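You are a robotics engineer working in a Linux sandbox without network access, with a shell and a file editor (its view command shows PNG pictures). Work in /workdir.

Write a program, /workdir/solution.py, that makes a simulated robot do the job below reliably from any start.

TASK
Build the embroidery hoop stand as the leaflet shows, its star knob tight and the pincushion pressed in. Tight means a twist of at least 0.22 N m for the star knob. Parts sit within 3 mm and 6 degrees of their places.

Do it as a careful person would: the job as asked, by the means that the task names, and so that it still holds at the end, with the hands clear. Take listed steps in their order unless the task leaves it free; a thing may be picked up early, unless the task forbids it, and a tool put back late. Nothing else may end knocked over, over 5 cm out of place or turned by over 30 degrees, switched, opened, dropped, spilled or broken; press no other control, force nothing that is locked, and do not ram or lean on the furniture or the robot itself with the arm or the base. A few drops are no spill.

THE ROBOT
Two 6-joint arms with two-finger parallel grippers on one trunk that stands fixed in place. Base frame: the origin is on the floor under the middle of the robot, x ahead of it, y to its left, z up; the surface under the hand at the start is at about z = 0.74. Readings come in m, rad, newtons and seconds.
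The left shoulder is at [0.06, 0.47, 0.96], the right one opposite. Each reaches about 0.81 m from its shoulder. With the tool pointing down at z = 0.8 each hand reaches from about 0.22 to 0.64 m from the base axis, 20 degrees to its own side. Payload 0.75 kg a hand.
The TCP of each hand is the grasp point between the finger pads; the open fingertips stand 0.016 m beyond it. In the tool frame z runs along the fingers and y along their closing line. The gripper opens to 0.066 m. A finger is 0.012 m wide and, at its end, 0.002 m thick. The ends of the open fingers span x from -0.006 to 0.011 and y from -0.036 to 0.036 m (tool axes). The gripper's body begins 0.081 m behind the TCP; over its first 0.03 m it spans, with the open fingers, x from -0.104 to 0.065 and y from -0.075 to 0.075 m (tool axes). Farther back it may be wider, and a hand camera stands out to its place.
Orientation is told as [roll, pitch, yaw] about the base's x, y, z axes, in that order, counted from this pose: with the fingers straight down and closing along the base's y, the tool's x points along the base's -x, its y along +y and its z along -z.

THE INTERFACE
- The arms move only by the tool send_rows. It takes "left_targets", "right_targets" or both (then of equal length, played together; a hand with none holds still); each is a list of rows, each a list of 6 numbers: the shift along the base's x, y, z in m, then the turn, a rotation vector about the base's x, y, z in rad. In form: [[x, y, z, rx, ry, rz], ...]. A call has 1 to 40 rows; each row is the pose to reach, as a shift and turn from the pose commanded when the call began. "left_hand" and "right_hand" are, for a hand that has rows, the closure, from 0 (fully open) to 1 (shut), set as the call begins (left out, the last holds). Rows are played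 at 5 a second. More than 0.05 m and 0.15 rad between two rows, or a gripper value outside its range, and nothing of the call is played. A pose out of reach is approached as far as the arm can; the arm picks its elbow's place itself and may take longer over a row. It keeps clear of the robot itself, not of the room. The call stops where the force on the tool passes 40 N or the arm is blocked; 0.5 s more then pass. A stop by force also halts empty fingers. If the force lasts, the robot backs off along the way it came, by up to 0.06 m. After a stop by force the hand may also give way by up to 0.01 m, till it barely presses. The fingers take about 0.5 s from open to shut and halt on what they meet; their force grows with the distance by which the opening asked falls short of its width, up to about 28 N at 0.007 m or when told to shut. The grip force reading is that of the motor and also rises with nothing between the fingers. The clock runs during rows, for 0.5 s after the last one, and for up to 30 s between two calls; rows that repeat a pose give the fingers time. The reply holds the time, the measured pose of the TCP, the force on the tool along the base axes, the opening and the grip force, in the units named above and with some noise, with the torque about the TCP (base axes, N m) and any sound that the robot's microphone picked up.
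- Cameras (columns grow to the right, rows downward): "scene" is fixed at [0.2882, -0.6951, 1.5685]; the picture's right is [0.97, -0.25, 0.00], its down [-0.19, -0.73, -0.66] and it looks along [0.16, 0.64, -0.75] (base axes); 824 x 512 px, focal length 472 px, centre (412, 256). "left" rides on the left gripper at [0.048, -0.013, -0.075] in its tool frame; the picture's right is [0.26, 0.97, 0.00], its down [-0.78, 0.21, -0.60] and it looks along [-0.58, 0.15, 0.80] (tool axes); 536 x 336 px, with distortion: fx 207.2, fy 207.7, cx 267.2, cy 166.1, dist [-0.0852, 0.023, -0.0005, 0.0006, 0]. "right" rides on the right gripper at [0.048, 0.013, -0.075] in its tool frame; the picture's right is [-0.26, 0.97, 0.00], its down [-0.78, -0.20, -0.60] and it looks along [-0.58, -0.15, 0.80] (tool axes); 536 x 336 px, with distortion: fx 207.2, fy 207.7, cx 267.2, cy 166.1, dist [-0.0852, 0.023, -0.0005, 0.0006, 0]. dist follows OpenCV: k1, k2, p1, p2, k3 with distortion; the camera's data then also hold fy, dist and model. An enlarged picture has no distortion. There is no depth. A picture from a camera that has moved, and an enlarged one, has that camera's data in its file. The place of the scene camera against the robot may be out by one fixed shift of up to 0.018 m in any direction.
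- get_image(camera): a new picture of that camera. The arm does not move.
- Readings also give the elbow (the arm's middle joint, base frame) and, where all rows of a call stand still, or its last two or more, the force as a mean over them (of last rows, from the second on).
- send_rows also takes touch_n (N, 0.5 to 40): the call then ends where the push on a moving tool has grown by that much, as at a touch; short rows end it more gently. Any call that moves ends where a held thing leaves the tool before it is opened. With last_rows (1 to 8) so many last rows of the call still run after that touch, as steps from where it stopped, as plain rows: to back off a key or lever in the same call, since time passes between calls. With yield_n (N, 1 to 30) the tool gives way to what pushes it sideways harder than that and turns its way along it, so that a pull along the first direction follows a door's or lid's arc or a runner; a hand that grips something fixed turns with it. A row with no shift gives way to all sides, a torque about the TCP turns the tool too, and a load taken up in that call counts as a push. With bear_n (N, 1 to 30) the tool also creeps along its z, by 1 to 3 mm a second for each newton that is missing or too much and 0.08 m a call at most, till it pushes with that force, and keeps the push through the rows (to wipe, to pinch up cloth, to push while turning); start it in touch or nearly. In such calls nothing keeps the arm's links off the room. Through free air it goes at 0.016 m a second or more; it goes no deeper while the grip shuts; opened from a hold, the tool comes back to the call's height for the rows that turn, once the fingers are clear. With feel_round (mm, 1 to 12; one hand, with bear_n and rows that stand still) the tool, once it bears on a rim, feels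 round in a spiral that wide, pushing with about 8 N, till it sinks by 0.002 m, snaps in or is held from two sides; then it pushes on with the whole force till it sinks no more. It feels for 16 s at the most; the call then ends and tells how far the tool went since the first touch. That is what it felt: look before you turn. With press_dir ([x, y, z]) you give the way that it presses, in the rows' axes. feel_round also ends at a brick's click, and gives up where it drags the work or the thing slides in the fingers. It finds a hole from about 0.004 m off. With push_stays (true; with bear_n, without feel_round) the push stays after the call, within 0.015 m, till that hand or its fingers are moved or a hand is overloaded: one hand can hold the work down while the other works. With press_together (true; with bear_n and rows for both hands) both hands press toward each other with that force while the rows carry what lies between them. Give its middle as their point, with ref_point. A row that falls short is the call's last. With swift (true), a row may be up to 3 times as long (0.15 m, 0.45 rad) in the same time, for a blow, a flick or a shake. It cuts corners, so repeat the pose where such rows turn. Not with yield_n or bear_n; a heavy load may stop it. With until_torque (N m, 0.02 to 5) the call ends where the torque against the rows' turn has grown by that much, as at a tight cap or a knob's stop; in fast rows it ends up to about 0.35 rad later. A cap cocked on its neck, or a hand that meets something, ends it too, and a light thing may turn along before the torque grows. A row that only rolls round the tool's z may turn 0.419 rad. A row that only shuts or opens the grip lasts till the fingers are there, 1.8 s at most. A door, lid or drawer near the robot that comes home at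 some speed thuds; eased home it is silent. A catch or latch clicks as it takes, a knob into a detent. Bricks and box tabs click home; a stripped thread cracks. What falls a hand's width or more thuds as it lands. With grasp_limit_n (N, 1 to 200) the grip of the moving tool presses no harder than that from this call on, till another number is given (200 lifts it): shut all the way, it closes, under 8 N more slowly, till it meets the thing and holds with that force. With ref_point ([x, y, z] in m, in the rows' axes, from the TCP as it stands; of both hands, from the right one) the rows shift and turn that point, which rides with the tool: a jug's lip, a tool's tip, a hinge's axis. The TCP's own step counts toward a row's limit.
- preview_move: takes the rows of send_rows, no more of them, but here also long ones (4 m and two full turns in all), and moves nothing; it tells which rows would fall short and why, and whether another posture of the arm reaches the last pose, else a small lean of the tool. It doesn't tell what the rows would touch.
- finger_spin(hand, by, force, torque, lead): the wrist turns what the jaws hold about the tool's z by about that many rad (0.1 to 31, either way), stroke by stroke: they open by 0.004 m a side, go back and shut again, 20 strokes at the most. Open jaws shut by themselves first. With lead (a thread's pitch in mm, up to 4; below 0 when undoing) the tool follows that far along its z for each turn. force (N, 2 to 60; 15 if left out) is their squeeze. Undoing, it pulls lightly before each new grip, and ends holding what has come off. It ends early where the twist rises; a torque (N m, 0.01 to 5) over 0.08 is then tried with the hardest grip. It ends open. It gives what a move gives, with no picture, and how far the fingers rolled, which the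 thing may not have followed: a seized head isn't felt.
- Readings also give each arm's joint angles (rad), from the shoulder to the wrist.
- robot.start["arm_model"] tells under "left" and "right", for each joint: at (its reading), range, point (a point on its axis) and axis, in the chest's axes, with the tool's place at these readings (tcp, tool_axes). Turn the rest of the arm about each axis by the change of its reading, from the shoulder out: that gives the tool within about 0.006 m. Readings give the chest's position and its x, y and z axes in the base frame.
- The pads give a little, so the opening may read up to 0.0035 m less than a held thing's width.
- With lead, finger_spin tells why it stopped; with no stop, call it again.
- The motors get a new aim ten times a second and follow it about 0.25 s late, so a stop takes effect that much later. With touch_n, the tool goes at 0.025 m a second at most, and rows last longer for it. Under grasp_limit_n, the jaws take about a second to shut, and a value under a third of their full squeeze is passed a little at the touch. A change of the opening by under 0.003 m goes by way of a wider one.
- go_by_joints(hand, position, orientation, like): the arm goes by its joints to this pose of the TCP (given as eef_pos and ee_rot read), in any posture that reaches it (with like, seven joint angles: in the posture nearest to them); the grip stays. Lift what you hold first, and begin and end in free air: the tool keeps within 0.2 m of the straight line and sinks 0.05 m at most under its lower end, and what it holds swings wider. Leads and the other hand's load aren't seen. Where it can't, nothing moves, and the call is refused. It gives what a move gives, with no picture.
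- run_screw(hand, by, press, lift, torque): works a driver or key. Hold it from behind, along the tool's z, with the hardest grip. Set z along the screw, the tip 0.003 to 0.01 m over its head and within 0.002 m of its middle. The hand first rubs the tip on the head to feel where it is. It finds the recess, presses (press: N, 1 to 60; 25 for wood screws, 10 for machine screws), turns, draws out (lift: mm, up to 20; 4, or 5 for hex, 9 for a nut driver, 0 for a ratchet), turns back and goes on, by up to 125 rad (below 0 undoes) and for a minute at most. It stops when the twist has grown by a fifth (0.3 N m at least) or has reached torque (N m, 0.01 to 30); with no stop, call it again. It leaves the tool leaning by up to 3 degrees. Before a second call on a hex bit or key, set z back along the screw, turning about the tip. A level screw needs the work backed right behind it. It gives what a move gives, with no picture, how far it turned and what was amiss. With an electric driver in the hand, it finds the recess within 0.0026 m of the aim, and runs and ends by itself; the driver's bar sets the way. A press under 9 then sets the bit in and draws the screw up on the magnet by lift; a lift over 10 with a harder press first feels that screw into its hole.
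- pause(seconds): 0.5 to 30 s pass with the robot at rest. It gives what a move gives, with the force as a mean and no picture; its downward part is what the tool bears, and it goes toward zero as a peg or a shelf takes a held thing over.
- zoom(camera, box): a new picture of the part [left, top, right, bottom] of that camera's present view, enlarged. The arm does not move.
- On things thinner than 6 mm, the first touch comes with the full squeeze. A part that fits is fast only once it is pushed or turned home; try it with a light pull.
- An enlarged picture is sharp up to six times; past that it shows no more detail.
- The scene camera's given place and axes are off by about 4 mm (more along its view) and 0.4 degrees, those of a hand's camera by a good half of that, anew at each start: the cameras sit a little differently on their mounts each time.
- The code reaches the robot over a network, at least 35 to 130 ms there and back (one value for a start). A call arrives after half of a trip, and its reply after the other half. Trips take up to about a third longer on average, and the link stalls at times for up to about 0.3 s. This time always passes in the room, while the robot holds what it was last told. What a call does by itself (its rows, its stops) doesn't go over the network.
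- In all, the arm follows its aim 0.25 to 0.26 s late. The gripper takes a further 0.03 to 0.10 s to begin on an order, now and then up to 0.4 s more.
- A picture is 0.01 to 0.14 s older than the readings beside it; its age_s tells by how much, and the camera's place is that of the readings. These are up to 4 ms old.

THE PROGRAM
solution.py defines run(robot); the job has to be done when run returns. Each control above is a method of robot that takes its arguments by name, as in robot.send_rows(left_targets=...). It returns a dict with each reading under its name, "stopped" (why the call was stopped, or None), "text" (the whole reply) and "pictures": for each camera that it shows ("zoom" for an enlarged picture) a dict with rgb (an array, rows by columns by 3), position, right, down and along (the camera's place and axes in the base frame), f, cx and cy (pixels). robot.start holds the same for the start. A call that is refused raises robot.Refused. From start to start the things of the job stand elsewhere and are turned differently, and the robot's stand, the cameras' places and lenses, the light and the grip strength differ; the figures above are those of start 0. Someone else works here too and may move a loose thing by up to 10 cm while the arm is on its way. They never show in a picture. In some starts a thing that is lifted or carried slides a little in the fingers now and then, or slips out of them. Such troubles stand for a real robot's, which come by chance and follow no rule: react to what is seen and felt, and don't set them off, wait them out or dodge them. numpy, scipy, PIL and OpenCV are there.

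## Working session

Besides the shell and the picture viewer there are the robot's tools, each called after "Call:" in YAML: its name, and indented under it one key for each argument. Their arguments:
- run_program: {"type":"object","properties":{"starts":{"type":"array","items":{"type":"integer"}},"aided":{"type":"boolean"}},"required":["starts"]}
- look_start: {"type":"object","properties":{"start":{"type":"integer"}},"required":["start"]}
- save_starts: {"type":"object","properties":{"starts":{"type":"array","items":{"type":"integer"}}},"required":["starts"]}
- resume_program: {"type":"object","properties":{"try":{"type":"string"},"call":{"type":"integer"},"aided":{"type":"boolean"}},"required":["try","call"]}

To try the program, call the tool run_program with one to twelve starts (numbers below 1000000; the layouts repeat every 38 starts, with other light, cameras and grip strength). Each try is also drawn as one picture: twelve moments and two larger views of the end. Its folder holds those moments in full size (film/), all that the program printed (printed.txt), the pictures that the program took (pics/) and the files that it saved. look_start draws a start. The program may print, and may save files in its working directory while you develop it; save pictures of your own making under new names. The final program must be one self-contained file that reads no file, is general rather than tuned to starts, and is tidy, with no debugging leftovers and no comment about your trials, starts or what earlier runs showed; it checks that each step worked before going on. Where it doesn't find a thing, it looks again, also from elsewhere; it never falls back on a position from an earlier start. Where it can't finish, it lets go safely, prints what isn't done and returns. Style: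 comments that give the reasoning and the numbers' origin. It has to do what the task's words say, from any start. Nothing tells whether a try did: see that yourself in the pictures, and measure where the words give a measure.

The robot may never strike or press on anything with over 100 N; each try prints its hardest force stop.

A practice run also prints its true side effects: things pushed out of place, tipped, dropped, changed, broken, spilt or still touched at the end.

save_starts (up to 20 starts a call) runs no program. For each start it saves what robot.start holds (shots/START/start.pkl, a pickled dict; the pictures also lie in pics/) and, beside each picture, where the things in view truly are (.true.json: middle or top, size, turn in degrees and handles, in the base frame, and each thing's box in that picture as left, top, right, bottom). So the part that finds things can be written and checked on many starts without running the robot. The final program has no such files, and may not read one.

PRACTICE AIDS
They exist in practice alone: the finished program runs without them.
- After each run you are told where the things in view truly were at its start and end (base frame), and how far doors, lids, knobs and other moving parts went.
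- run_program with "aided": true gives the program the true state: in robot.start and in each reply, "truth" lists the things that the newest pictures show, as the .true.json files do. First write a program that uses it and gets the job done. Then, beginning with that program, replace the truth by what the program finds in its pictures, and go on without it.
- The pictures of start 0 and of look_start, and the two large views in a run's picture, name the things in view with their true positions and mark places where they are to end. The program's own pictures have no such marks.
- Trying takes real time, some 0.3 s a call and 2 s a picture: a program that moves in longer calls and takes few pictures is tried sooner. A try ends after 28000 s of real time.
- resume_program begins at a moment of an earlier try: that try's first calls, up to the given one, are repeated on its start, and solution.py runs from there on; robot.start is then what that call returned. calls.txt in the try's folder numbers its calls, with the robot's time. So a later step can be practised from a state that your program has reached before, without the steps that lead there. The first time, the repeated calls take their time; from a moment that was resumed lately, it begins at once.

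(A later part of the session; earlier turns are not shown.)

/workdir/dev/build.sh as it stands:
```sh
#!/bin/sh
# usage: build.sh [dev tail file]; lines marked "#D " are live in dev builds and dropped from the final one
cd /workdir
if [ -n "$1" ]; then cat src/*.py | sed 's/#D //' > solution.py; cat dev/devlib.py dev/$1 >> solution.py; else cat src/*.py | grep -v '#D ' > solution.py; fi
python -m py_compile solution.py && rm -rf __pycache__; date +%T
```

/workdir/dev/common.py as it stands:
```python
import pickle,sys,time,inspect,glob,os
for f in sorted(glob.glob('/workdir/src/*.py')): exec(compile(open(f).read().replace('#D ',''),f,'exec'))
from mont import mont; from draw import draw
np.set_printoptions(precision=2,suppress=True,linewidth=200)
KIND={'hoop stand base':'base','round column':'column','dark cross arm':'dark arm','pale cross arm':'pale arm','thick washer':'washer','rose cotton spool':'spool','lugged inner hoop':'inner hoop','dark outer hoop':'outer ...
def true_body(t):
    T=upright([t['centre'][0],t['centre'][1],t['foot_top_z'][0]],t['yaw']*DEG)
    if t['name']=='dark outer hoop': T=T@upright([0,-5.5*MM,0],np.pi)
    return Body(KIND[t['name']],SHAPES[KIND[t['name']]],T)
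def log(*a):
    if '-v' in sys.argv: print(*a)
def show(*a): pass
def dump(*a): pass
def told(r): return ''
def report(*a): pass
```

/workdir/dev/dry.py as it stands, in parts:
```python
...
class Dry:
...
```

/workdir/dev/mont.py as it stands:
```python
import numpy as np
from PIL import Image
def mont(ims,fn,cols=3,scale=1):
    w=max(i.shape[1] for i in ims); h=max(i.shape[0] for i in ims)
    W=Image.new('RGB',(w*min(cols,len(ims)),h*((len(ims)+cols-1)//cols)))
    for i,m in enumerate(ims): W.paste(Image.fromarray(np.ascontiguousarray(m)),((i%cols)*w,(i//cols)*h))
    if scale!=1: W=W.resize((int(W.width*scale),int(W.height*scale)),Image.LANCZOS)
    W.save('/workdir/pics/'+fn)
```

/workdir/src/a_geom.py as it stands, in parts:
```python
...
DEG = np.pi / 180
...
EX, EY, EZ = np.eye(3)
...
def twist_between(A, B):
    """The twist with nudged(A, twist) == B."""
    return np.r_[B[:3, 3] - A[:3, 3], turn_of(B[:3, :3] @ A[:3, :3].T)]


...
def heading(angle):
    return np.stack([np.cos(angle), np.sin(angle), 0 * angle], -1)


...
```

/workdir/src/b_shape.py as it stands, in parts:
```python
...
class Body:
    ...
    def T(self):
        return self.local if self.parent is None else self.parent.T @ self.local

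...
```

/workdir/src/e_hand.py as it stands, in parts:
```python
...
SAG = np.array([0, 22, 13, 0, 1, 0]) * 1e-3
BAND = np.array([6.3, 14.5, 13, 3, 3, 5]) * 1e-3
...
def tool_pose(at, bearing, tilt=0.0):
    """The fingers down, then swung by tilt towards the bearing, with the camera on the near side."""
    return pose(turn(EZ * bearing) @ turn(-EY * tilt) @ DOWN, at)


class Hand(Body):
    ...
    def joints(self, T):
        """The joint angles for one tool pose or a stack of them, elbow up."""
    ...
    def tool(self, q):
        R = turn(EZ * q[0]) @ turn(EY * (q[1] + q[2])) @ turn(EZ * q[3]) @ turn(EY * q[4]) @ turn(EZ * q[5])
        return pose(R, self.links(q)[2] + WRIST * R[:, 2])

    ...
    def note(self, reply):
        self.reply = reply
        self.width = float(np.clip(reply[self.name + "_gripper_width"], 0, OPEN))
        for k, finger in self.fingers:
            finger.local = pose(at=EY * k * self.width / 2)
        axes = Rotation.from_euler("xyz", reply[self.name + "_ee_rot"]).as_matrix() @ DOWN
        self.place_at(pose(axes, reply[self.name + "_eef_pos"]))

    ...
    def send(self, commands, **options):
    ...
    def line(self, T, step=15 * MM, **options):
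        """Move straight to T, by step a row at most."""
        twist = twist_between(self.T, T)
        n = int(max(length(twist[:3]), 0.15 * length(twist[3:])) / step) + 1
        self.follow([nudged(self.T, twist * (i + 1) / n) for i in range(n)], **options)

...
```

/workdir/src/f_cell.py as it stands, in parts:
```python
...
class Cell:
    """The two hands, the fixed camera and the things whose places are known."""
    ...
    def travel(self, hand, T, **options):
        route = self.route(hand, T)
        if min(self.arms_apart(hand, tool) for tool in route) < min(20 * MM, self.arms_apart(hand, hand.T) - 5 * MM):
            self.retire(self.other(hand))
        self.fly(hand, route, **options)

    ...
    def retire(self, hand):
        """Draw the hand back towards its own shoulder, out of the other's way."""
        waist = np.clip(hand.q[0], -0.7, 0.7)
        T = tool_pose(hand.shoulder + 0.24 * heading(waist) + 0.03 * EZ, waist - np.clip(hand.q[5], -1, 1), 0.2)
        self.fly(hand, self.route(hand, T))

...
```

View /workdir/pics/a.png

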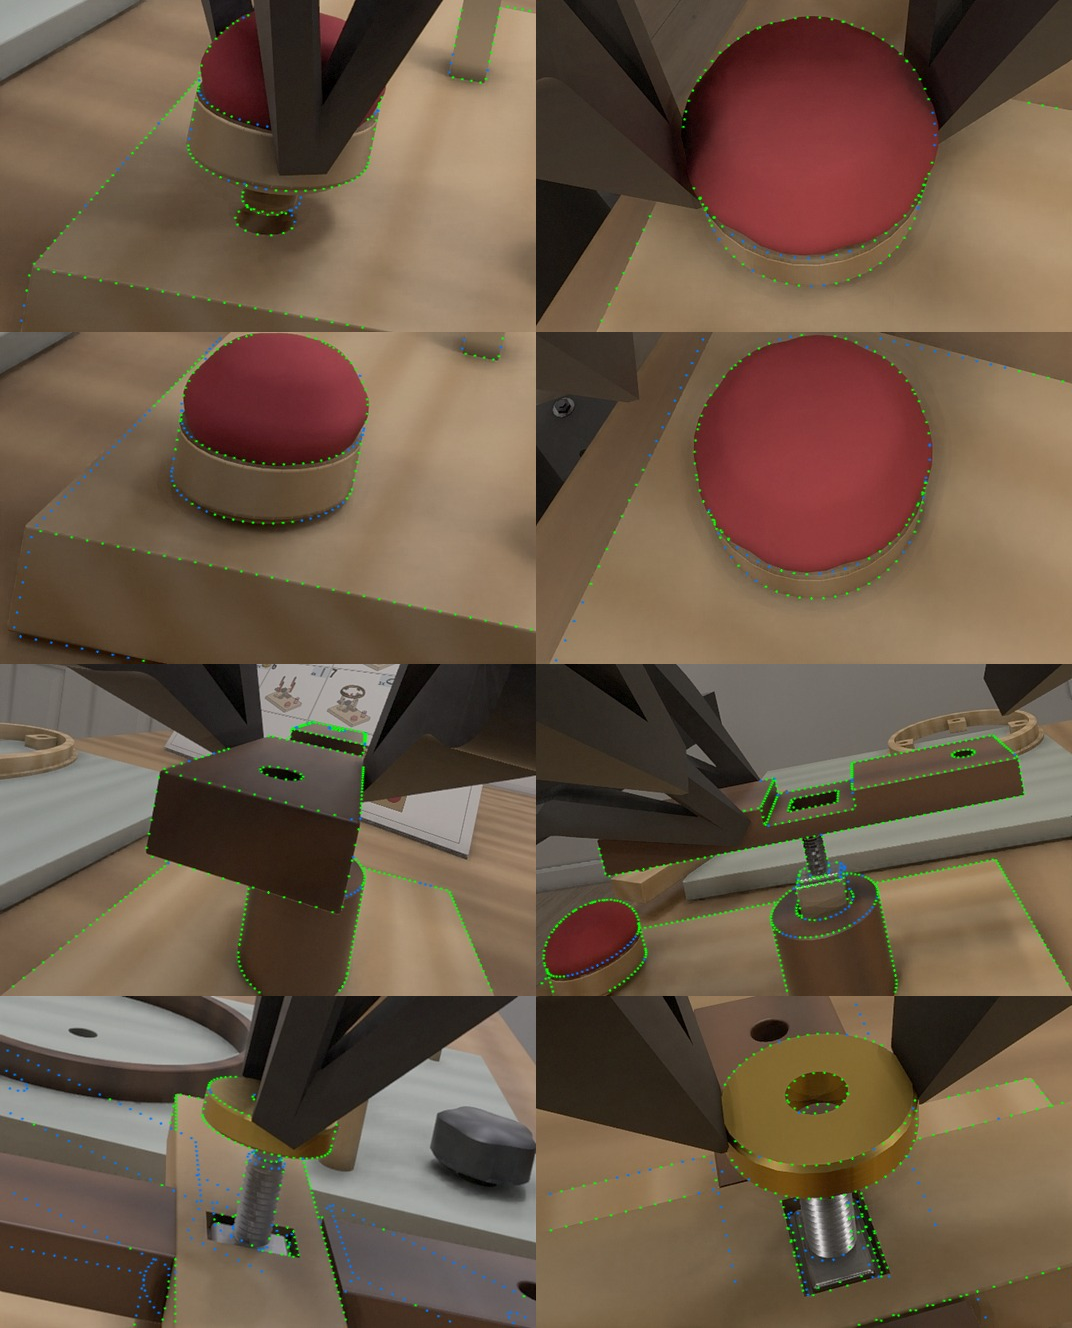

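```bash
cd /workdir/dev; cat >> common.py <<'E'
def dumps(run):
    out=[]
    with open(f'/workdir/runs/{run}/dump.pkl','rb') as f:
        while True:
            try: out.append(pickle.load(f))
            except EOFError: return out
E
cat > t.py <<'E'
from common import *
np.set_printoptions(precision=1)
for s in (4,10,18,19):
  for h in ('left','right'):
    D=[d for d in dumps(f'016_start{s}') if d[1]==h]; n=np.array([d[2] for d in D]); q,w,r=(np.array([d[k] for d in D]) for k in (3,4,5)); r=(r+SAG)*1000
    out=np.sin(q[:,1]+q[:,2]); T=np.sin(q[:,1]+q[:,2]+q[:,4]); line=[]
    for j in range(6):
        A=np.c_[np.ones(len(q)),-w[:,j]]
        if j==1: A=np.c_[A,np.sin(q[:,1])]
        if j==2: A=np.c_[A,T]
        c=np.linalg.lstsq(A,r[:,j],rcond=None)[0]; e=r[:,j]-A@c; line.append('%s sd %.1f/%.1f'%(c,e[n==0].std(),e[n>0].std()))
    print(s,h,len(D),' | '.join(line))
D=[d for d in dumps('016_start10')][-42:]
for d in D: print(d[1][0],d[2],(d[3]*1000).round().astype(int),d[4].astype(int),(d[5]+SAG)*1000)
E
python t.py | sed 's/  */ /g'; head -c 1500 ../runs/016_start19/calls.txt; tail -5 ../runs/016_start19/calls.txt | cut -c1-600
```

```text
4 left 30 [-0.6 2.7] sd 5.4/3.7 | [ 6.5 9.1 14.1] sd 4.4/4.6 | [10. 8.4 2.3] sd 7.4/5.3 | [-0.7 3.7] sd 4.5/5.9 | [-0.2 1.7] sd 4.1/3.3 | [0.6 6.9] sd 7.7/2.9
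4 right 62 [1.2 6.6] sd 4.4/2.0 | [ 5.1 11.6 20.3] sd 3.6/3.4 | [10.1 7.1 2.1] sd 7.5/5.3 | [-1. 4.1] sd 2.9/3.1 | [-0.9 3.2] sd 5.5/4.3 | [1.3 5.3] sd 5.3/3.1
10 left 55 [-0.4 4.5] sd 5.1/2.0 | [ 8.5 8.2 12. ] sd 4.5/4.1 | [9.4 7.6 7.4] sd 4.6/4.3 | [0.2 2.3] sd 3.3/4.6 | [-0.1 1.3] sd 4.0/2.5 | [0.2 4.4] sd 6.0/6.4
10 right 92 [0.5 5.5] sd 4.2/3.1 | [ 5.9 11.3 17.7] sd 5.2/4.3 | [9. 8.6 2.9] sd 7.1/6.4 | [-0.5 6.3] sd 4.7/11.5 | [0.2 3.3] sd 5.6/4.5 | [-4.6 7.9] sd 9.6/9.9
18 left 29 [-0.4 4.7] sd 3.8/0.7 | [ 6.5 12.1 19.7] sd 4.4/1.1 | [10.9 9.6 -1.1] sd 5.1/1.1 | [0.9 2.5] sd 3.9/0.9 | [1.1 1.7] sd 4.4/2.1 | [-0.1 4.3] sd 5.3/1.5
18 right 23 [1.1 2.9] sd 2.5/1.5 | [ 4.4 12.5 22. ] sd 3.8/2.3 | [8.3 6.4 2.3] sd 5.0/3.9 | [-0.7 1.4] sd 3.4/6.1 | [0.4 1.6] sd 4.9/4.4 | [1.6 3.8] sd 4.1/8.9
19 left 20 [-1.4 1.4] sd 3.8/0.7 | [ 3.1 12.4 21.4] sd 2.9/1.9 | [13.7 11.7 8.6] sd 4.8/2.0 | [-0.1 3.3] sd 2.1/1.0 | [-1.4 1.6] sd 3.9/3.0 | [-0.1 6.5] sd 5.5/2.1
19 right 27 [0.4 4.6] sd 3.5/2.1 | [ 4.4 14. 24.8] sd 3.7/2.5 | [9. 8.5 2.8] sd 5.1/5.6 | [-0.3 4.3] sd 3.7/3.3 | [0.5 1.9] sd 4.3/5.0 | [-0.6 6. ] sd 4.4/3.9
r 2 [ 823 1220 624 -116 613 255] [ 1 1 1 -1 -1 1] [ -8.3 14.6 -0. 9.9 3.6 -10.6]
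r 3 [ 822 1219 628 -115 607 258] [ 1 1 1 -1 -1 1] [-7.5 11.6 8.8 3.1 0.5 -3.2]
r 0 [1041 1147 480 -418 1279 1148] [ 1 -1 1 -1 1 1] [-0.8 40.5 1.1 3.5 -1.4 -7.4]
r 0 [-680 -446 2026 60 1382 -59] [-1 -1 1 1 1 -1] [12.2 4.9 7.1 -5.2 -5.3 10.4]
l 0 [-405 866 1018 -588 1023 1168] [-1 1 -1 1 1 -1] [ 4.1 6. 20.8 2.4 -4.5 3. ]
l 0 [ -635 934 734 -212 1163 -2744] [-1 1 -1 1 1 -1] [ 3.9 10. 18.5 -1.4 0.1 9.6]
l 0 [-652 628 1433 -105 570 23] [-1 -1 1 1 -1 1] [ 7.1 33.2 0.8 -2.2 6.8 -7.3]
l 0 [ -45 -464 2034 -61 1402 -97] [ 1 -1 1 1 1 -1] [-5.9 8.9 0.8 0.4 -3.8 7.3]
l 0 [-648 1028 880 -232 737 269] [-1 1 1 -1 -1 1] [ 1.1 9.9 7.9 -1.8 -2.1 -1.1]
l 1 [-650 1091 916 -249 633 294] [ 1 1 1 -1 -1 1] [-1.3 6.2 12.4 -7.1 -2.4 11.4]
l 2 [-650 1091 916 -249 633 294] [ 1 1 1 -1 -1 1] [-2. 8. 8.8 0.4 -1.5 -2.2]
l 3 [-650 1091 916 -249 633 294] [ 1 1 1 -1 -1 1] [-2.3 11.2 4. 1.2 1. -6.6]
l 0 [-647 986 837 -222 822 260] [ 0 1 1 -1 -1 1] [ -4.1 9.1 8.4 7.7 -5.4 -11.9]
r 0 [ 370 991 980 1054 1012 -1635] [ 1 1 -1 1 -1 -1] [ 4.1 4.1 25.5 -9.2 -6.2 8.4]
l 1 [-649 1061 848 -225 758 263] [ 1 1 1 -1 -1 1] [-3.8 10. 0.6 -3.5 8.4 1. ]
l 2 [-647 1045 899 -244 694 289] [ 1 1 1 -1 -1 1] [-1.4 10.3 6.7 -1.5 2.4 10.2]
r 0 [ 966 995 982 -72 1500 -344] [ 1 1 1 0 -1 1] [ -3.4 17.9 -17.4 3.5 9.1 -7. ]
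r 1 [ 966 1069 1005 -76 1397 -330] [ 1 1 1 -1 -1 1] [-6.3 8.5 -0.9 1.9 2.6 -6.6]
r 2 [ 966 1069 1005 -76 1397 -330] [ 1 1 1 -1 -1 1] [-8.1 9. 2.7 0.7 3. -6. ]
r 3 [ 966 1069 1005 -76 1397 -330] [ 1 1 1 -1 -1 1] [-7.6 11.2 3.4 2. 3.3 -6.2]
l 0 [-600 -250 2059 -139 1159 293] [ 1 -1 1 1 1 1] [-6.3 9.4 4.5 -2.1 -0.8 -2.7]
r 0 [ 825 994 782 287 1101 2434] [ 0 1 1 1 -1 -1] [ 6.2 13.7 -5.5 -4.1 9.1 1.2]
l 0 [ -447 664 1532 -1231 880 1843] [ 1 1 -1 -1 -1 1] [-5.5 7.7 17.6 6.5 -1.3 -4.3]
r 1 [ 832 1000 807 282 1052 2429] [ 1 1 1 1 -1 -1] [-3.3 7.9 5.4 -5.9 8.3 4. ]
r 2 [ 827 1009 802 298 1053 2420] [ 1 1 1 1 -1 -1] [-2.6 7.1 9.3 -2.7 -3.2 7.1]
r 3 [ 828 1029 827 302 1008 2416] [ 1 1 1 1 -1 -1] [-14. -7.7 -9.5 -1.1 -3.6 3.4]
l 0 [ -221 604 1710 -311 832 -1575] [ 0 1 1 -1 -1 1] [ 0.8 4.2 -0.7 -1.9 4.1 -1.4]
r 0 [ 752 -272 2078 -130 1253 1124] [-1 -1 1 -1 1 -1] [ 6.6 15.9 -4.3 3.9 4.1 4.9]
l 0 [-945 939 898 75 1206 2202] [-1 1 1 1 -1 -1] [ 3.8 11.6 2.6 -1.6 3.9 -2.2]
r 0 [ 523 397 1880 1415 586 -1847] [-1 1 -1 1 -1 -1] [ 6.7 3.9 18.4 -5.3 -2. 5.4]
l 1 [-950 944 926 86 1177 2194] [ 1 1 1 1 -1 -1] [-5.7 12.7 0. 0.2 2.4 3.1]
l 2 [-951 950 925 90 1174 2191] [ 1 1 1 -1 -1 -1] [-5.8 13.3 3.5 4.2 2.8 2. ]
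l 3 [-952 974 944 93 1132 2184] [ 1 1 1 1 -1 -1] [-5.1 15.2 -3.1 -7.1 -0. 9.3]
l 0 [-619 1000 1009 -70 1146 2631] [ 0 1 1 -1 -1 1] [6.2 8.3 4. 2.8 1.8 0.3]
l 0 [-817 1054 660 -82 1426 813] [-1 1 1 0 -1 0] [ 4.7 7.3 12.9 -1.2 -6.2 6. ]
l 1 [-824 1081 663 -83 1398 797] [ 1 1 1 -1 -1 1] [-5. 14. 1.2 3.1 2. -8.6]
l 2 [-824 1083 669 -84 1389 797] [ 1 1 1 -1 -1 1] [-5.1 12.1 4. 3.6 2. -4.5]
l 3 [-824 1093 683 -84 1364 798] [ 1 1 1 -1 -1 1] [-6. 11.1 8.4 4.1 -0.9 -1.7]
l 4 [-826 1079 711 -79 1337 793] [ 1 1 1 -1 -1 1] [-5.9 9.5 6.4 1.9 3.7 -2.9]
l 5 [-826 1087 719 -79 1320 793] [ 1 1 1 -1 -1 1] [-4.6 15.1 1.5 2.4 2. -7.4]
l 6 [-823 1090 714 -86 1326 797] [ 1 1 1 -1 -1 1] [-6.2 5.9 -0.8 0.5 5.4 -4.6]
l 7 [-823 1099 696 -89 1341 784] [ 1 1 1 -1 -1 1] [-3.3 -1.2 -8.2 -2.6 1.2 -4.4]
1 0.8 s go_by_joints
2 3.7 s send_rows
3 4.5 s go_by_joints
4 11.1 s send_rows
5 11.1 s zoom
6 11.2 s zoom
7 11.2 s zoom
8 11.3 s zoom
9 11.4 s zoom
10 11.4 s zoom
11 18.1 s send_rows
12 18.2 s zoom
13 20.8 s send_rows
14 20.8 s zoom
15 23.6 s send_rows
16 23.6 s zoom
17 25.2 s send_rows
18 25.2 s zoom
19 27.0 s send_rows
20 27.0 s zoom
21 29.8 s send_rows
22 29.8 s zoom
23 32.4 s send_rows
24 32.5 s zoom
25 33.8 s send_rows
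26 33.9 s zoom
27 36.4 s send_rows
28 42.7 s send_rows
29 42.9 s zoom
30 45.5 s send_rows
31 45.5 s zoom
32 48.3 s send_rows
33 48.3 s zoom
34 49.9 s send_rows
35 49.9 s zoom
36 51.7 s send_rows
37 51.7 s zoom
38 54.5 s send_rows
39 54.5 s zoom
40 57.1 s send_rows
41 57.1 s zoom
42 58.5 s send_rows
43 58.5 s zoom
44 61.1 s send_rows
45 91.8 s send_rows
46 91.8 s zoom
47 92.1 s zoom
48 96.2 s send_rows
49 101.2 s send_rows
50 101.2 s zoom
51 101.6 s zoom
52 108.6 s send_rows
53 108.6 s zoom
54 108.8 s zoom
55 116.8 s send_rows
56 116.8 s zoom
57 117.0 s zoom
58 121.0 s send_rows
59 121.0 s zoom
60 126.2 s send_rows
61 126.3 s zoom
62 126.5 s zoom
63 130.9 s send_rows
64 134.2 s send_rows
65 134.3 s zoom
66 134.5 s zoom
67 141.1 s send_rows
68 141.1 s zoom
69 141.4 s zoom
70 144.0 s send_rows
71 144.0 s zoom
72 144.3 s zoom
73 150.1 s send_rows
74 150.1 s zoom
75 159.2 s send_rows
76 159.3 s zoom
77 162.3 s send_rows
78 164.1 s send_rows
79 165.8 s send_rows
80 166.9 s send_rows
81 170.5 s send_rows
82 171.7 s send_rows
83 174.0 s send_rows
84 174.1 s zoom
110 214.9 s zoom
111 215.0 s zoom
112 222.9 s send_rows
113 223.9 s send_rows
114 225.8 s send_rows
```

```bash
cd /workdir; cat > dev/e10.py <<'E'
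def run(robot):
    c=Cell(robot); rng=np.random.default_rng(int(c.hands[0].T[0,3]*1e4)); h=c.hands[1]; c.retire(c.hands[0])
    for reach,tilt in ((.56,0),(.68,35)):
        c.travel(h,tool_pose(h.shoulder+reach*heading(.85)-.06*EZ,.85,tilt*DEG))
        cmd=h.joints(h.command); sag=np.array([0,5+20*np.sin(h.q[1]),11,0,0,0])*1e-3; big=np.array([20,35,35,25,25,30])*1e-3
        for i in range(100):
            on=rng.random(6)<.55; before=h.q; new=np.where(on,h.q-sag+rng.uniform(-1,1,6)*big,cmd if i%2 else h.q-sag)
            if i%10==0: home=before if i==0 else home; new=home-sag
            rows=[new]
            if i>=55:
                way=rng.choice([-1,1],6)*on; new=np.where(on,home,h.q)-sag+way*BAND
                rows=[new-way*(2*BAND+rng.uniform(4,25,6)*1e-3)]*(1+i%2)+[new]
            h.send([h.tool(q) for q in rows]); after=h.q; t=h.reply['time_s']
            if i%3==0: h.note(robot.pause(seconds=.5))
            dump(tilt,i,cmd,before,rows,after,h.q,on,t); cmd=new
E
sh dev/build.sh e10.py
```

```text
18:56:52
```

Call:
run_program:
  starts: [18,4]
  aided: true

```text
start 18: the program ran to its end; ended at 270 s after 273 calls; force stops 0; side effects: none; picture: runs/017_start18/film.png
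truly, at the start (base frame, m): hoop stand base middle [0.484, -0.008, 0.785], turned 3.0 degrees; round column middle [0.316, -0.084, 0.758], turned -60.0 degrees; dark cross arm middle [0.402, 0.231, 0.763], turned -90.0 degrees; pale cross arm middle [0.339, 0.23, 0.763], turned -90.0 degrees; thick washer middle [0.35, -0.205, 0.759], turned -171.0 degrees; rose cotton spool middle [0.343, -0.307, 0.776], turned -36.0 degrees; lugged inner hoop middle [0.562, 0.217, 0.764], turned 91.0 degrees; dark outer hoop middle [0.539, -0.269, 0.763], turned -140.0 degrees; hoop leg middle [0.42, -0.175, 0.791], turned -90.0 degrees; hoop leg middle [0.42, -0.235, 0.791], turned -90.0 degrees; hoop leg middle [0.42, -0.295, 0.791], turned -90.0 degrees; hoop leg middle [0.42, -0.355, 0.791], turned -90.0 degrees; star knob middle [0.318, 0.001, 0.751], turned 41.0 degrees; pincushion middle [0.535, -0.265, 0.768], turned -90.0 degrees; hoop parts board middle [0.467, 0.231, 0.748], turned -90.0 degrees; leg parts board middle [0.48, -0.265, 0.755], turned -90.0 degrees
truly, at the end (base frame, m): hoop stand base middle [0.484, -0.008, 0.785], turned 3.0 degrees; round column middle [0.316, -0.084, 0.758], turned -60.0 degrees; dark cross arm middle [0.402, 0.231, 0.763], turned -90.0 degrees; pale cross arm middle [0.339, 0.23, 0.763], turned -90.0 degrees; thick washer middle [0.35, -0.205, 0.759], turned -171.0 degrees; rose cotton spool middle [0.343, -0.307, 0.776], turned -36.0 degrees; lugged inner hoop middle [0.562, 0.217, 0.764], turned 91.0 degrees; dark outer hoop middle [0.539, -0.269, 0.763], turned -140.0 degrees; hoop leg middle [0.42, -0.175, 0.791], turned -90.0 degrees; hoop leg middle [0.42, -0.235, 0.791], turned -90.0 degrees; hoop leg middle [0.42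, -0.295, 0.791], turned -90.0 degrees; hoop leg middle [0.42, -0.355, 0.791], turned -90.0 degrees; star knob middle [0.318, 0.001, 0.751], turned 41.0 degrees; pincushion middle [0.535, -0.265, 0.768], turned -90.0 degrees; hoop parts board middle [0.467, 0.231, 0.748], turned -90.0 degrees; hoop stand leaflet middle [0.792, -0.072, 0.873], turned -87.0 degrees

start 4: the program ran to its end; ended at 276 s after 273 calls; force stops 0; side effects: none; picture: runs/017_start4/film.png
truly, at the start (base frame, m): hoop stand base middle [0.519, -0.062, 0.785], turned 174.0 degrees; round column middle [0.413, -0.52, 0.758], turned -10.0 degrees; dark cross arm middle [0.424, 0.203, 0.763], turned -88.0 degrees; pale cross arm middle [0.347, 0.133, 0.763], turned -114.0 degrees; thick washer middle [0.57, -0.195, 0.743], turned 179.0 degrees; rose cotton spool middle [0.334, -0.212, 0.76], turned 136.0 degrees; lugged inner hoop middle [0.556, 0.291, 0.764], turned 178.0 degrees; dark outer hoop middle [0.554, -0.349, 0.763], turned -140.0 degrees; hoop leg middle [0.435, -0.255, 0.791], turned -90.0 degrees; hoop leg middle [0.435, -0.315, 0.791], turned -90.0 degrees; hoop leg middle [0.435, -0.375, 0.791], turned -90.0 degrees; hoop leg middle [0.435, -0.435, 0.791], turned -90.0 degrees; star knob middle [0.378, -0.275, 0.767], turned -130.0 degrees; pincushion middle [0.55, -0.345, 0.768], turned -90.0 degrees; hoop parts board middle [0.489, 0.205, 0.748], turned -88.0 degrees; leg parts board middle [0.495, -0.345, 0.755], turned -90.0 degrees
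truly, at the end (base frame, m): hoop stand base middle [0.519, -0.062, 0.785], turned 174.0 degrees; round column middle [0.413, -0.52, 0.758], turned -10.0 degrees; dark cross arm middle [0.424, 0.203, 0.763], turned -88.0 degrees; pale cross arm middle [0.347, 0.133, 0.763], turned -114.0 degrees; rose cotton spool middle [0.334, -0.212, 0.76], turned 136.0 degrees; lugged inner hoop middle [0.556, 0.291, 0.764], turned 178.0 degrees; dark outer hoop middle [0.554, -0.349, 0.763], turned -140.0 degrees; hoop leg middle [0.435, -0.255, 0.791], turned -90.0 degrees; hoop leg middle [0.435, -0.375, 0.791], turned -90.0 degrees; hoop leg middle [0.435, -0.435, 0.791], turned -90.0 degrees; star knob middle [0.378, -0.275, 0.767], turned -130.0 degrees; pincushion middle [0.55, -0.345, 0.768], turned -90.0 degrees; hoop parts board middle [0.489, 0.205, 0.748], turned -88.0 degrees; hoop stand leaflet middle [0.816, 0.032, 0.873], turned -104.0 degrees; leg parts board middle [0.495, -0.345, 0.755], turned -90.0 degrees
```

```bash
cd /workdir/dev; cat plot.py
```

```text
import numpy as np, cv2
def plot(series,w=600,h=250,title=''):
    m=np.full((h,w,3),255,'uint8'); xs=np.concatenate([s[0] for s in series]); ys=np.concatenate([s[1] for s in series])
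    x0,x1,y0,y1=xs.min(),xs.max(),ys.min(),ys.max()+1e-9
    for (x,y),c in zip(series,[(0,0,255),(255,0,0),(0,150,0),(0,0,0),(200,120,0),(150,0,150)]):
        P=np.c_[10+(np.array(x)-x0)/(x1-x0)*(w-20),h-10-(np.array(y)-y0)/(y1-y0)*(h-30)].astype(np.int32)
        cv2.polylines(m,[P],False,c,1,cv2.LINE_AA)
        for p in P: cv2.circle(m,tuple(int(v) for v in p),1,c,-1)
    cv2.putText(m,f'{title} y {y0:.1f}..{y1:.1f} x {x0:.1f}..{x1:.1f}',(5,14),0,.45,(0,0,0),1,cv2.LINE_AA); return m
```

```bash
cd /workdir/dev; cat >> plot.py <<'E'
def scatter(series,xr,yr,w=260,h=230,title='',g=10):
    m=np.full((h,w,3),255,'uint8'); f=lambda x,y:(int((x-xr[0])/(xr[1]-xr[0])*w),int(h-(y-yr[0])/(yr[1]-yr[0])*h))
    for v in range(-100,101,g):
        c=(120,)*3 if v==0 else (220,)*3; cv2.line(m,f(v,yr[0]),f(v,yr[1]),c); cv2.line(m,f(xr[0],v),f(xr[1],v),c)
    for (x,y),c in zip(series,[(0,0,255),(255,0,0),(0,150,0),(0,0,0),(200,120,0),(150,0,150)]):
        for p in zip(x,y): cv2.circle(m,f(*p),1,c,-1)
    cv2.putText(m,title,(5,14),0,.45,(0,0,0),1,cv2.LINE_AA); m[0]=m[:,0]=0; return m
E
cat > t.py <<'E'
from common import *
from plot import scatter
np.set_printoptions(precision=1)
G=[[d for d in dumps(f'017_start{s}') if d[0]==t] for s in (18,4) for t in (0,35)]
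def arr(D):
    cmd,b,a,a2,on=(np.array([d[k] for d in D]) for k in (2,3,5,6,7)); new=np.array([d[4][-1] for d in D]); first=np.array([d[4][0] for d in D]); i=np.array([d[1] for d in D])
    sag=np.c_[0*i,5+20*np.sin(b[:,1]),11+0*i,0*i,0*i,0*i]*1e-3
    return [x*1000 for x in (cmd+sag,b,a,a2,new+sag,first+sag)]+[on,i]
A=[arr(D) for D in G]; ims=[]
for j in range(6): ims.append(scatter([((new-b)[i<55,j],(new-a)[i<55,j]) for cmd,b,a,a2,new,first,on,i in A],(-36,36),(-25,25),title='q%d left vs asked'%(j+1)))
for j in range(6): ims.append(scatter([((new-b)[i<55,j],(a-b)[i<55,j]) for cmd,b,a,a2,new,first,on,i in A],(-36,36),(-25,25),title='q%d moved vs asked'%(j+1)))
for par in (0,1):
  for j in range(6): ims.append(scatter([((new-first)[k,j],(new-a)[k,j]) for cmd,b,a,a2,new,first,on,i in A for k in [(i>=55)&(i%2==par)]],(-55,55),(-25,25),title='q%d left vs swing, %d'%(j+1,par+1)))
mont(ims,'a.png',6)
for cmd,b,a,a2,new,first,on,i in A: print('creep rms',(a2-a)[i%3==0].std(0),'max',abs(a2-a)[i%3==0].max(0))
E
python t.py
```

```text
creep rms [1.  1.5 2.  1.5 2.9 1.4] max [3.1 5.  4.9 4.1 7.8 5.7]
creep rms [1.2 1.4 2.6 1.6 3.6 1.8] max [ 3.1  3.8  6.7  4.6 11.   3.7]
creep rms [0.9 1.2 2.3 1.1 2.4 1.1] max [3.7 3.4 7.  5.  7.3 4.8]
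creep rms [1.  1.9 2.5 2.  3.1 1.9] max [2.6 5.1 8.6 5.1 8.9 3.8]
```

View /workdir/pics/a.png

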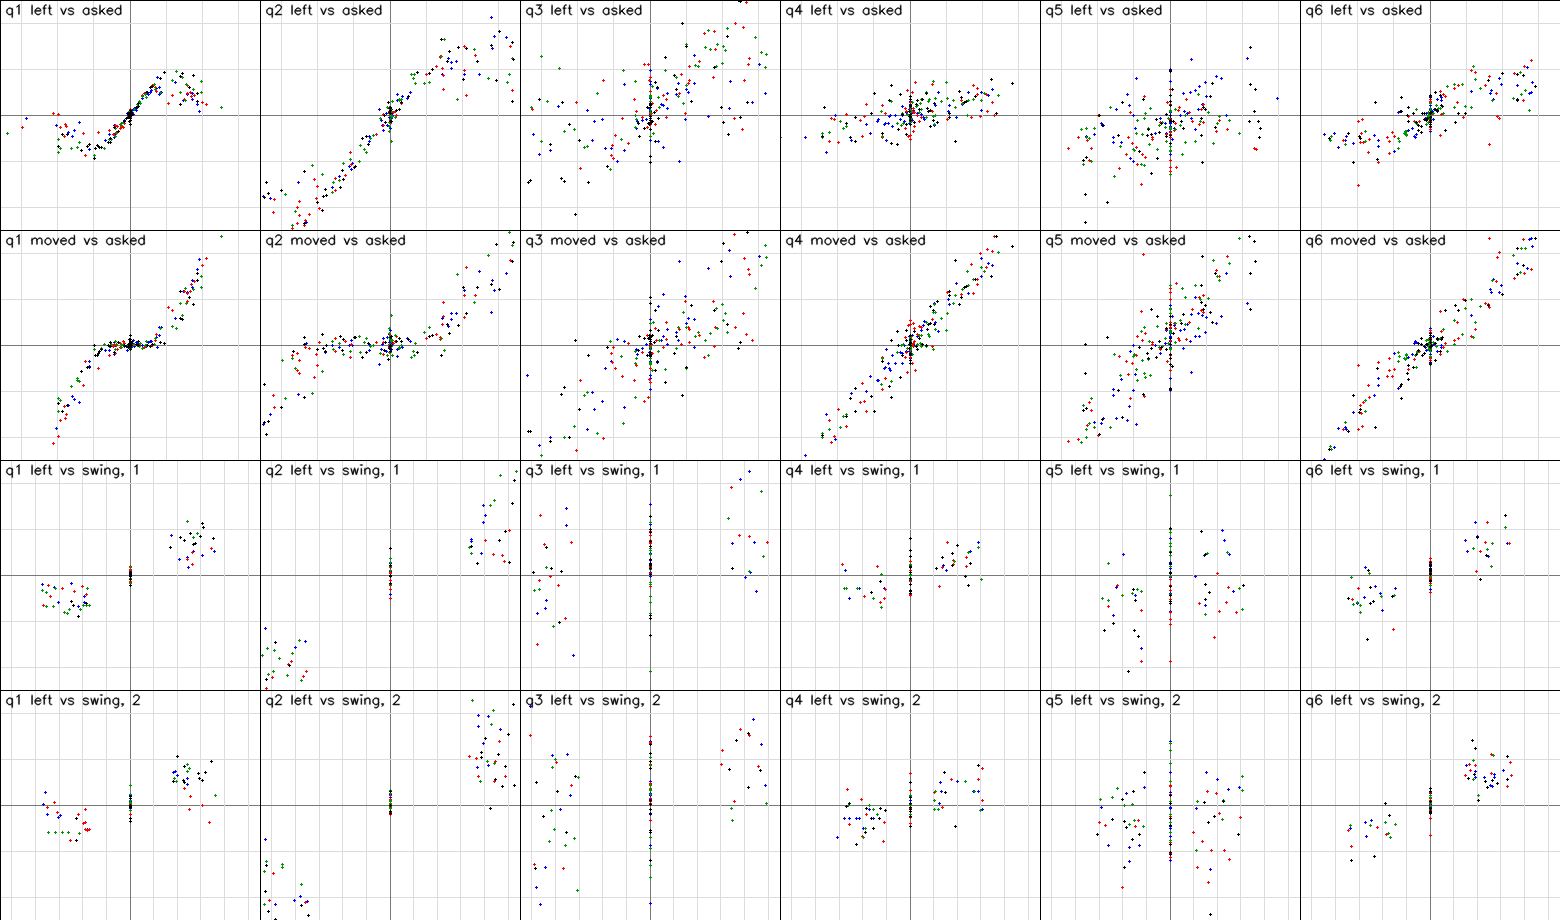

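```bash
cd /workdir/dev; cat > t2.py <<'E'
from dry import *
h=Cell(Dry(18)).hands[1]
for s in (18,4):
    D=[d for d in dumps(f'017_start{s}') if d[1]%3==0]
    tw=np.array([twist_between(h.tool(d[5]),h.tool(d[6])) for d in D])*1000
    print(tw.std(0),np.median(abs(tw),0)); print(tw[:6])
for s in (0,4,18):
    st=Dry(s).start; h=Cell(Dry(s)).hands[1]
    print({k:v for k,v in st.items() if k.startswith('right')}); print(st['arm_model']['right']['at'], h.q*1000); print({k:v for k,v in st['pictures']['right'].items() if k in('position','right','along')})
E
python t2.py
```

```text
Traceback (most recent call last):
  File "/workdir/dev/t2.py", line 4, in <module>
    D=[d for d in dumps(f'017_start{s}') if d[1]%3==0]
                                            ~~~~^~
TypeError: not all arguments converted during string formatting
```

```bash
cd /workdir/dev; sed -i "s/if d\[1\]%3==0/if d[0]!='arrive' and d[1]%3==0/" t2.py; python t2.py
```

```text
[0.66 0.54 0.87 2.29 2.17 1.42] [0.3  0.3  0.3  1.31 1.14 0.52]
[[ 1.1   1.1  -0.5   5.25 -4.63 -0.  ]
 [ 0.3  -0.   -1.9  -0.73  0.68 -6.  ]
 [ 0.1   0.2   0.3   0.03 -1.41 -0.04]
 [-0.6   0.8   0.4   1.41  0.07  2.08]
 [-0.2   1.    0.2   5.65  0.19  0.16]
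 [-0.1   0.1   0.    0.    0.   -0.  ]]
[0.56 0.5  0.9  1.98 2.01 1.51] [0.3  0.2  0.3  0.75 1.3  0.57]
[[ 0.    0.1   0.    0.    0.    0.  ]
 [-0.2   0.   -0.1   0.    0.   -0.  ]
 [ 0.4   0.    0.2   0.76 -2.1  -2.02]
 [ 0.2   0.4   1.6   0.73 -0.69 -0.  ]
 [ 0.1   0.1  -0.   -1.36 -1.47 -0.02]
 [ 0.2  -0.2   0.1  -0.   -0.    0.  ]]
{'right_eef_pos': [0.2814, -0.0624, 1.0784], 'right_ee_rot': [-0.019, 0.011, 0.007], 'right_wrist_force': [-0.2, -0.7, -0.7], 'right_torque': [0.04, 0.02, -0.01], 'right_gripper_width': 0.066, 'right_gripper_force': 0.0, 'right_joint angles': [1.073, 0.417, 0.0, 0.923, 0.0, 1.824, 1.065], 'right_elbow': [0.1435, -0.3143, 1.2097]}
[1.07303, 0.41801, 0.0, 0.9231, 0.00052, 1.82352, 1.06517] [1072.62  612.52  730.63    0.44 1820.39 1065.62]
{'position': array([ 0.23, -0.05,  1.15]), 'right': array([ 0.25,  0.97, -0.02]), 'along': array([ 0.57, -0.17, -0.81])}
{'right_eef_pos': [0.3435, -0.2384, 1.0319], 'right_ee_rot': [-0.01, 0.014, 0.0], 'right_wrist_force': [0.1, 0.5, -0.1], 'right_torque': [0.02, 0.0, 0.0], 'right_gripper_width': 0.0658, 'right_gripper_force': 0.1, 'right_joint angles': [0.684, 0.037, 0.0, 1.621, 0.002, 1.503, 0.684], 'right_elbow': [0.1138, -0.4247, 1.2573]}
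[0.68434, 0.03665, 0.0, 1.62124, 0.00105, 1.5022, 0.68434] [ 684.17  232.86 1425.12    1.1  1500.77  684.01]
{'position': array([ 0.3 , -0.22,  1.11]), 'right': array([ 0.26,  0.97, -0.01]), 'along': array([ 0.56, -0.16, -0.81])}
{'right_eef_pos': [0.3299, -0.1241, 0.9939], 'right_ee_rot': [-0.018, 0.014, 0.005], 'right_wrist_force': [-0.4, 0.8, 0.0], 'right_torque': [0.03, -0.02, 0.03], 'right_gripper_width': 0.0662, 'right_gripper_force': 0.2, 'right_joint angles': [0.908, 0.298, 0.0, 1.389, 0.0, 1.475, 0.902], 'right_elbow': [0.1488, -0.3534, 1.2283]}
[0.90809, 0.29932, 0.0, 1.38981, 0.00017, 1.47515, 0.90251] [ 908.12  495.16 1194.48   -0.15 1474.76  903.01]
{'position': array([ 0.28, -0.11,  1.07]), 'right': array([ 0.25,  0.97, -0.02]), 'along': array([ 0.57, -0.17, -0.81])}
```

```bash
cd /workdir; ls src dev runs | head -120; wc -l src/*.py
```

```text
dev:
build.sh
cal1.py
cal2.pkl
cal2.py
cal3.py
cal4.py
cal5.py
cal6.py
cal7.py
col.pkl
common.py
det.py
devlib.py
draw.py
dry.py
dry.sh
e1.py
e10.py
e2.py
e3.py
e4.py
e5.py
e6.py
e7.py
e8.py
e9.py
ed.py
fake.py
l.py
lib0.py
models.py
mont.py
plot.py
t.py
t2.py
top.py
v.py

runs:
001_start0
003_start0
004_start0
005_start18
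006_start13
006_start18
007_start16
007_start2
008_start16
009_start16
010_start16
010_start2
011_start16
012_start13
013_start18
014_start18
015_start0
015_start1
015_start10
015_start11
015_start12
015_start14
015_start17
015_start3
015_start5
015_start6
015_start7
015_start9
016_start10
016_start18
016_start19
016_start4
017_start18
017_start4

src:
a_geom.py
b_shape.py
c_parts.py
d_vision.py
e_hand.py
f_cell.py
g_evidence.py
h_find.py
i_plan.py
j_work.py
k_job.py
    93 src/a_geom.py
   195 src/b_shape.py
   108 src/c_parts.py
   266 src/d_vision.py
   266 src/e_hand.py
   157 src/f_cell.py
   171 src/g_evidence.py
   256 src/h_find.py
   228 src/i_plan.py
   186 src/j_work.py
   126 src/k_job.py
  2052 total
```

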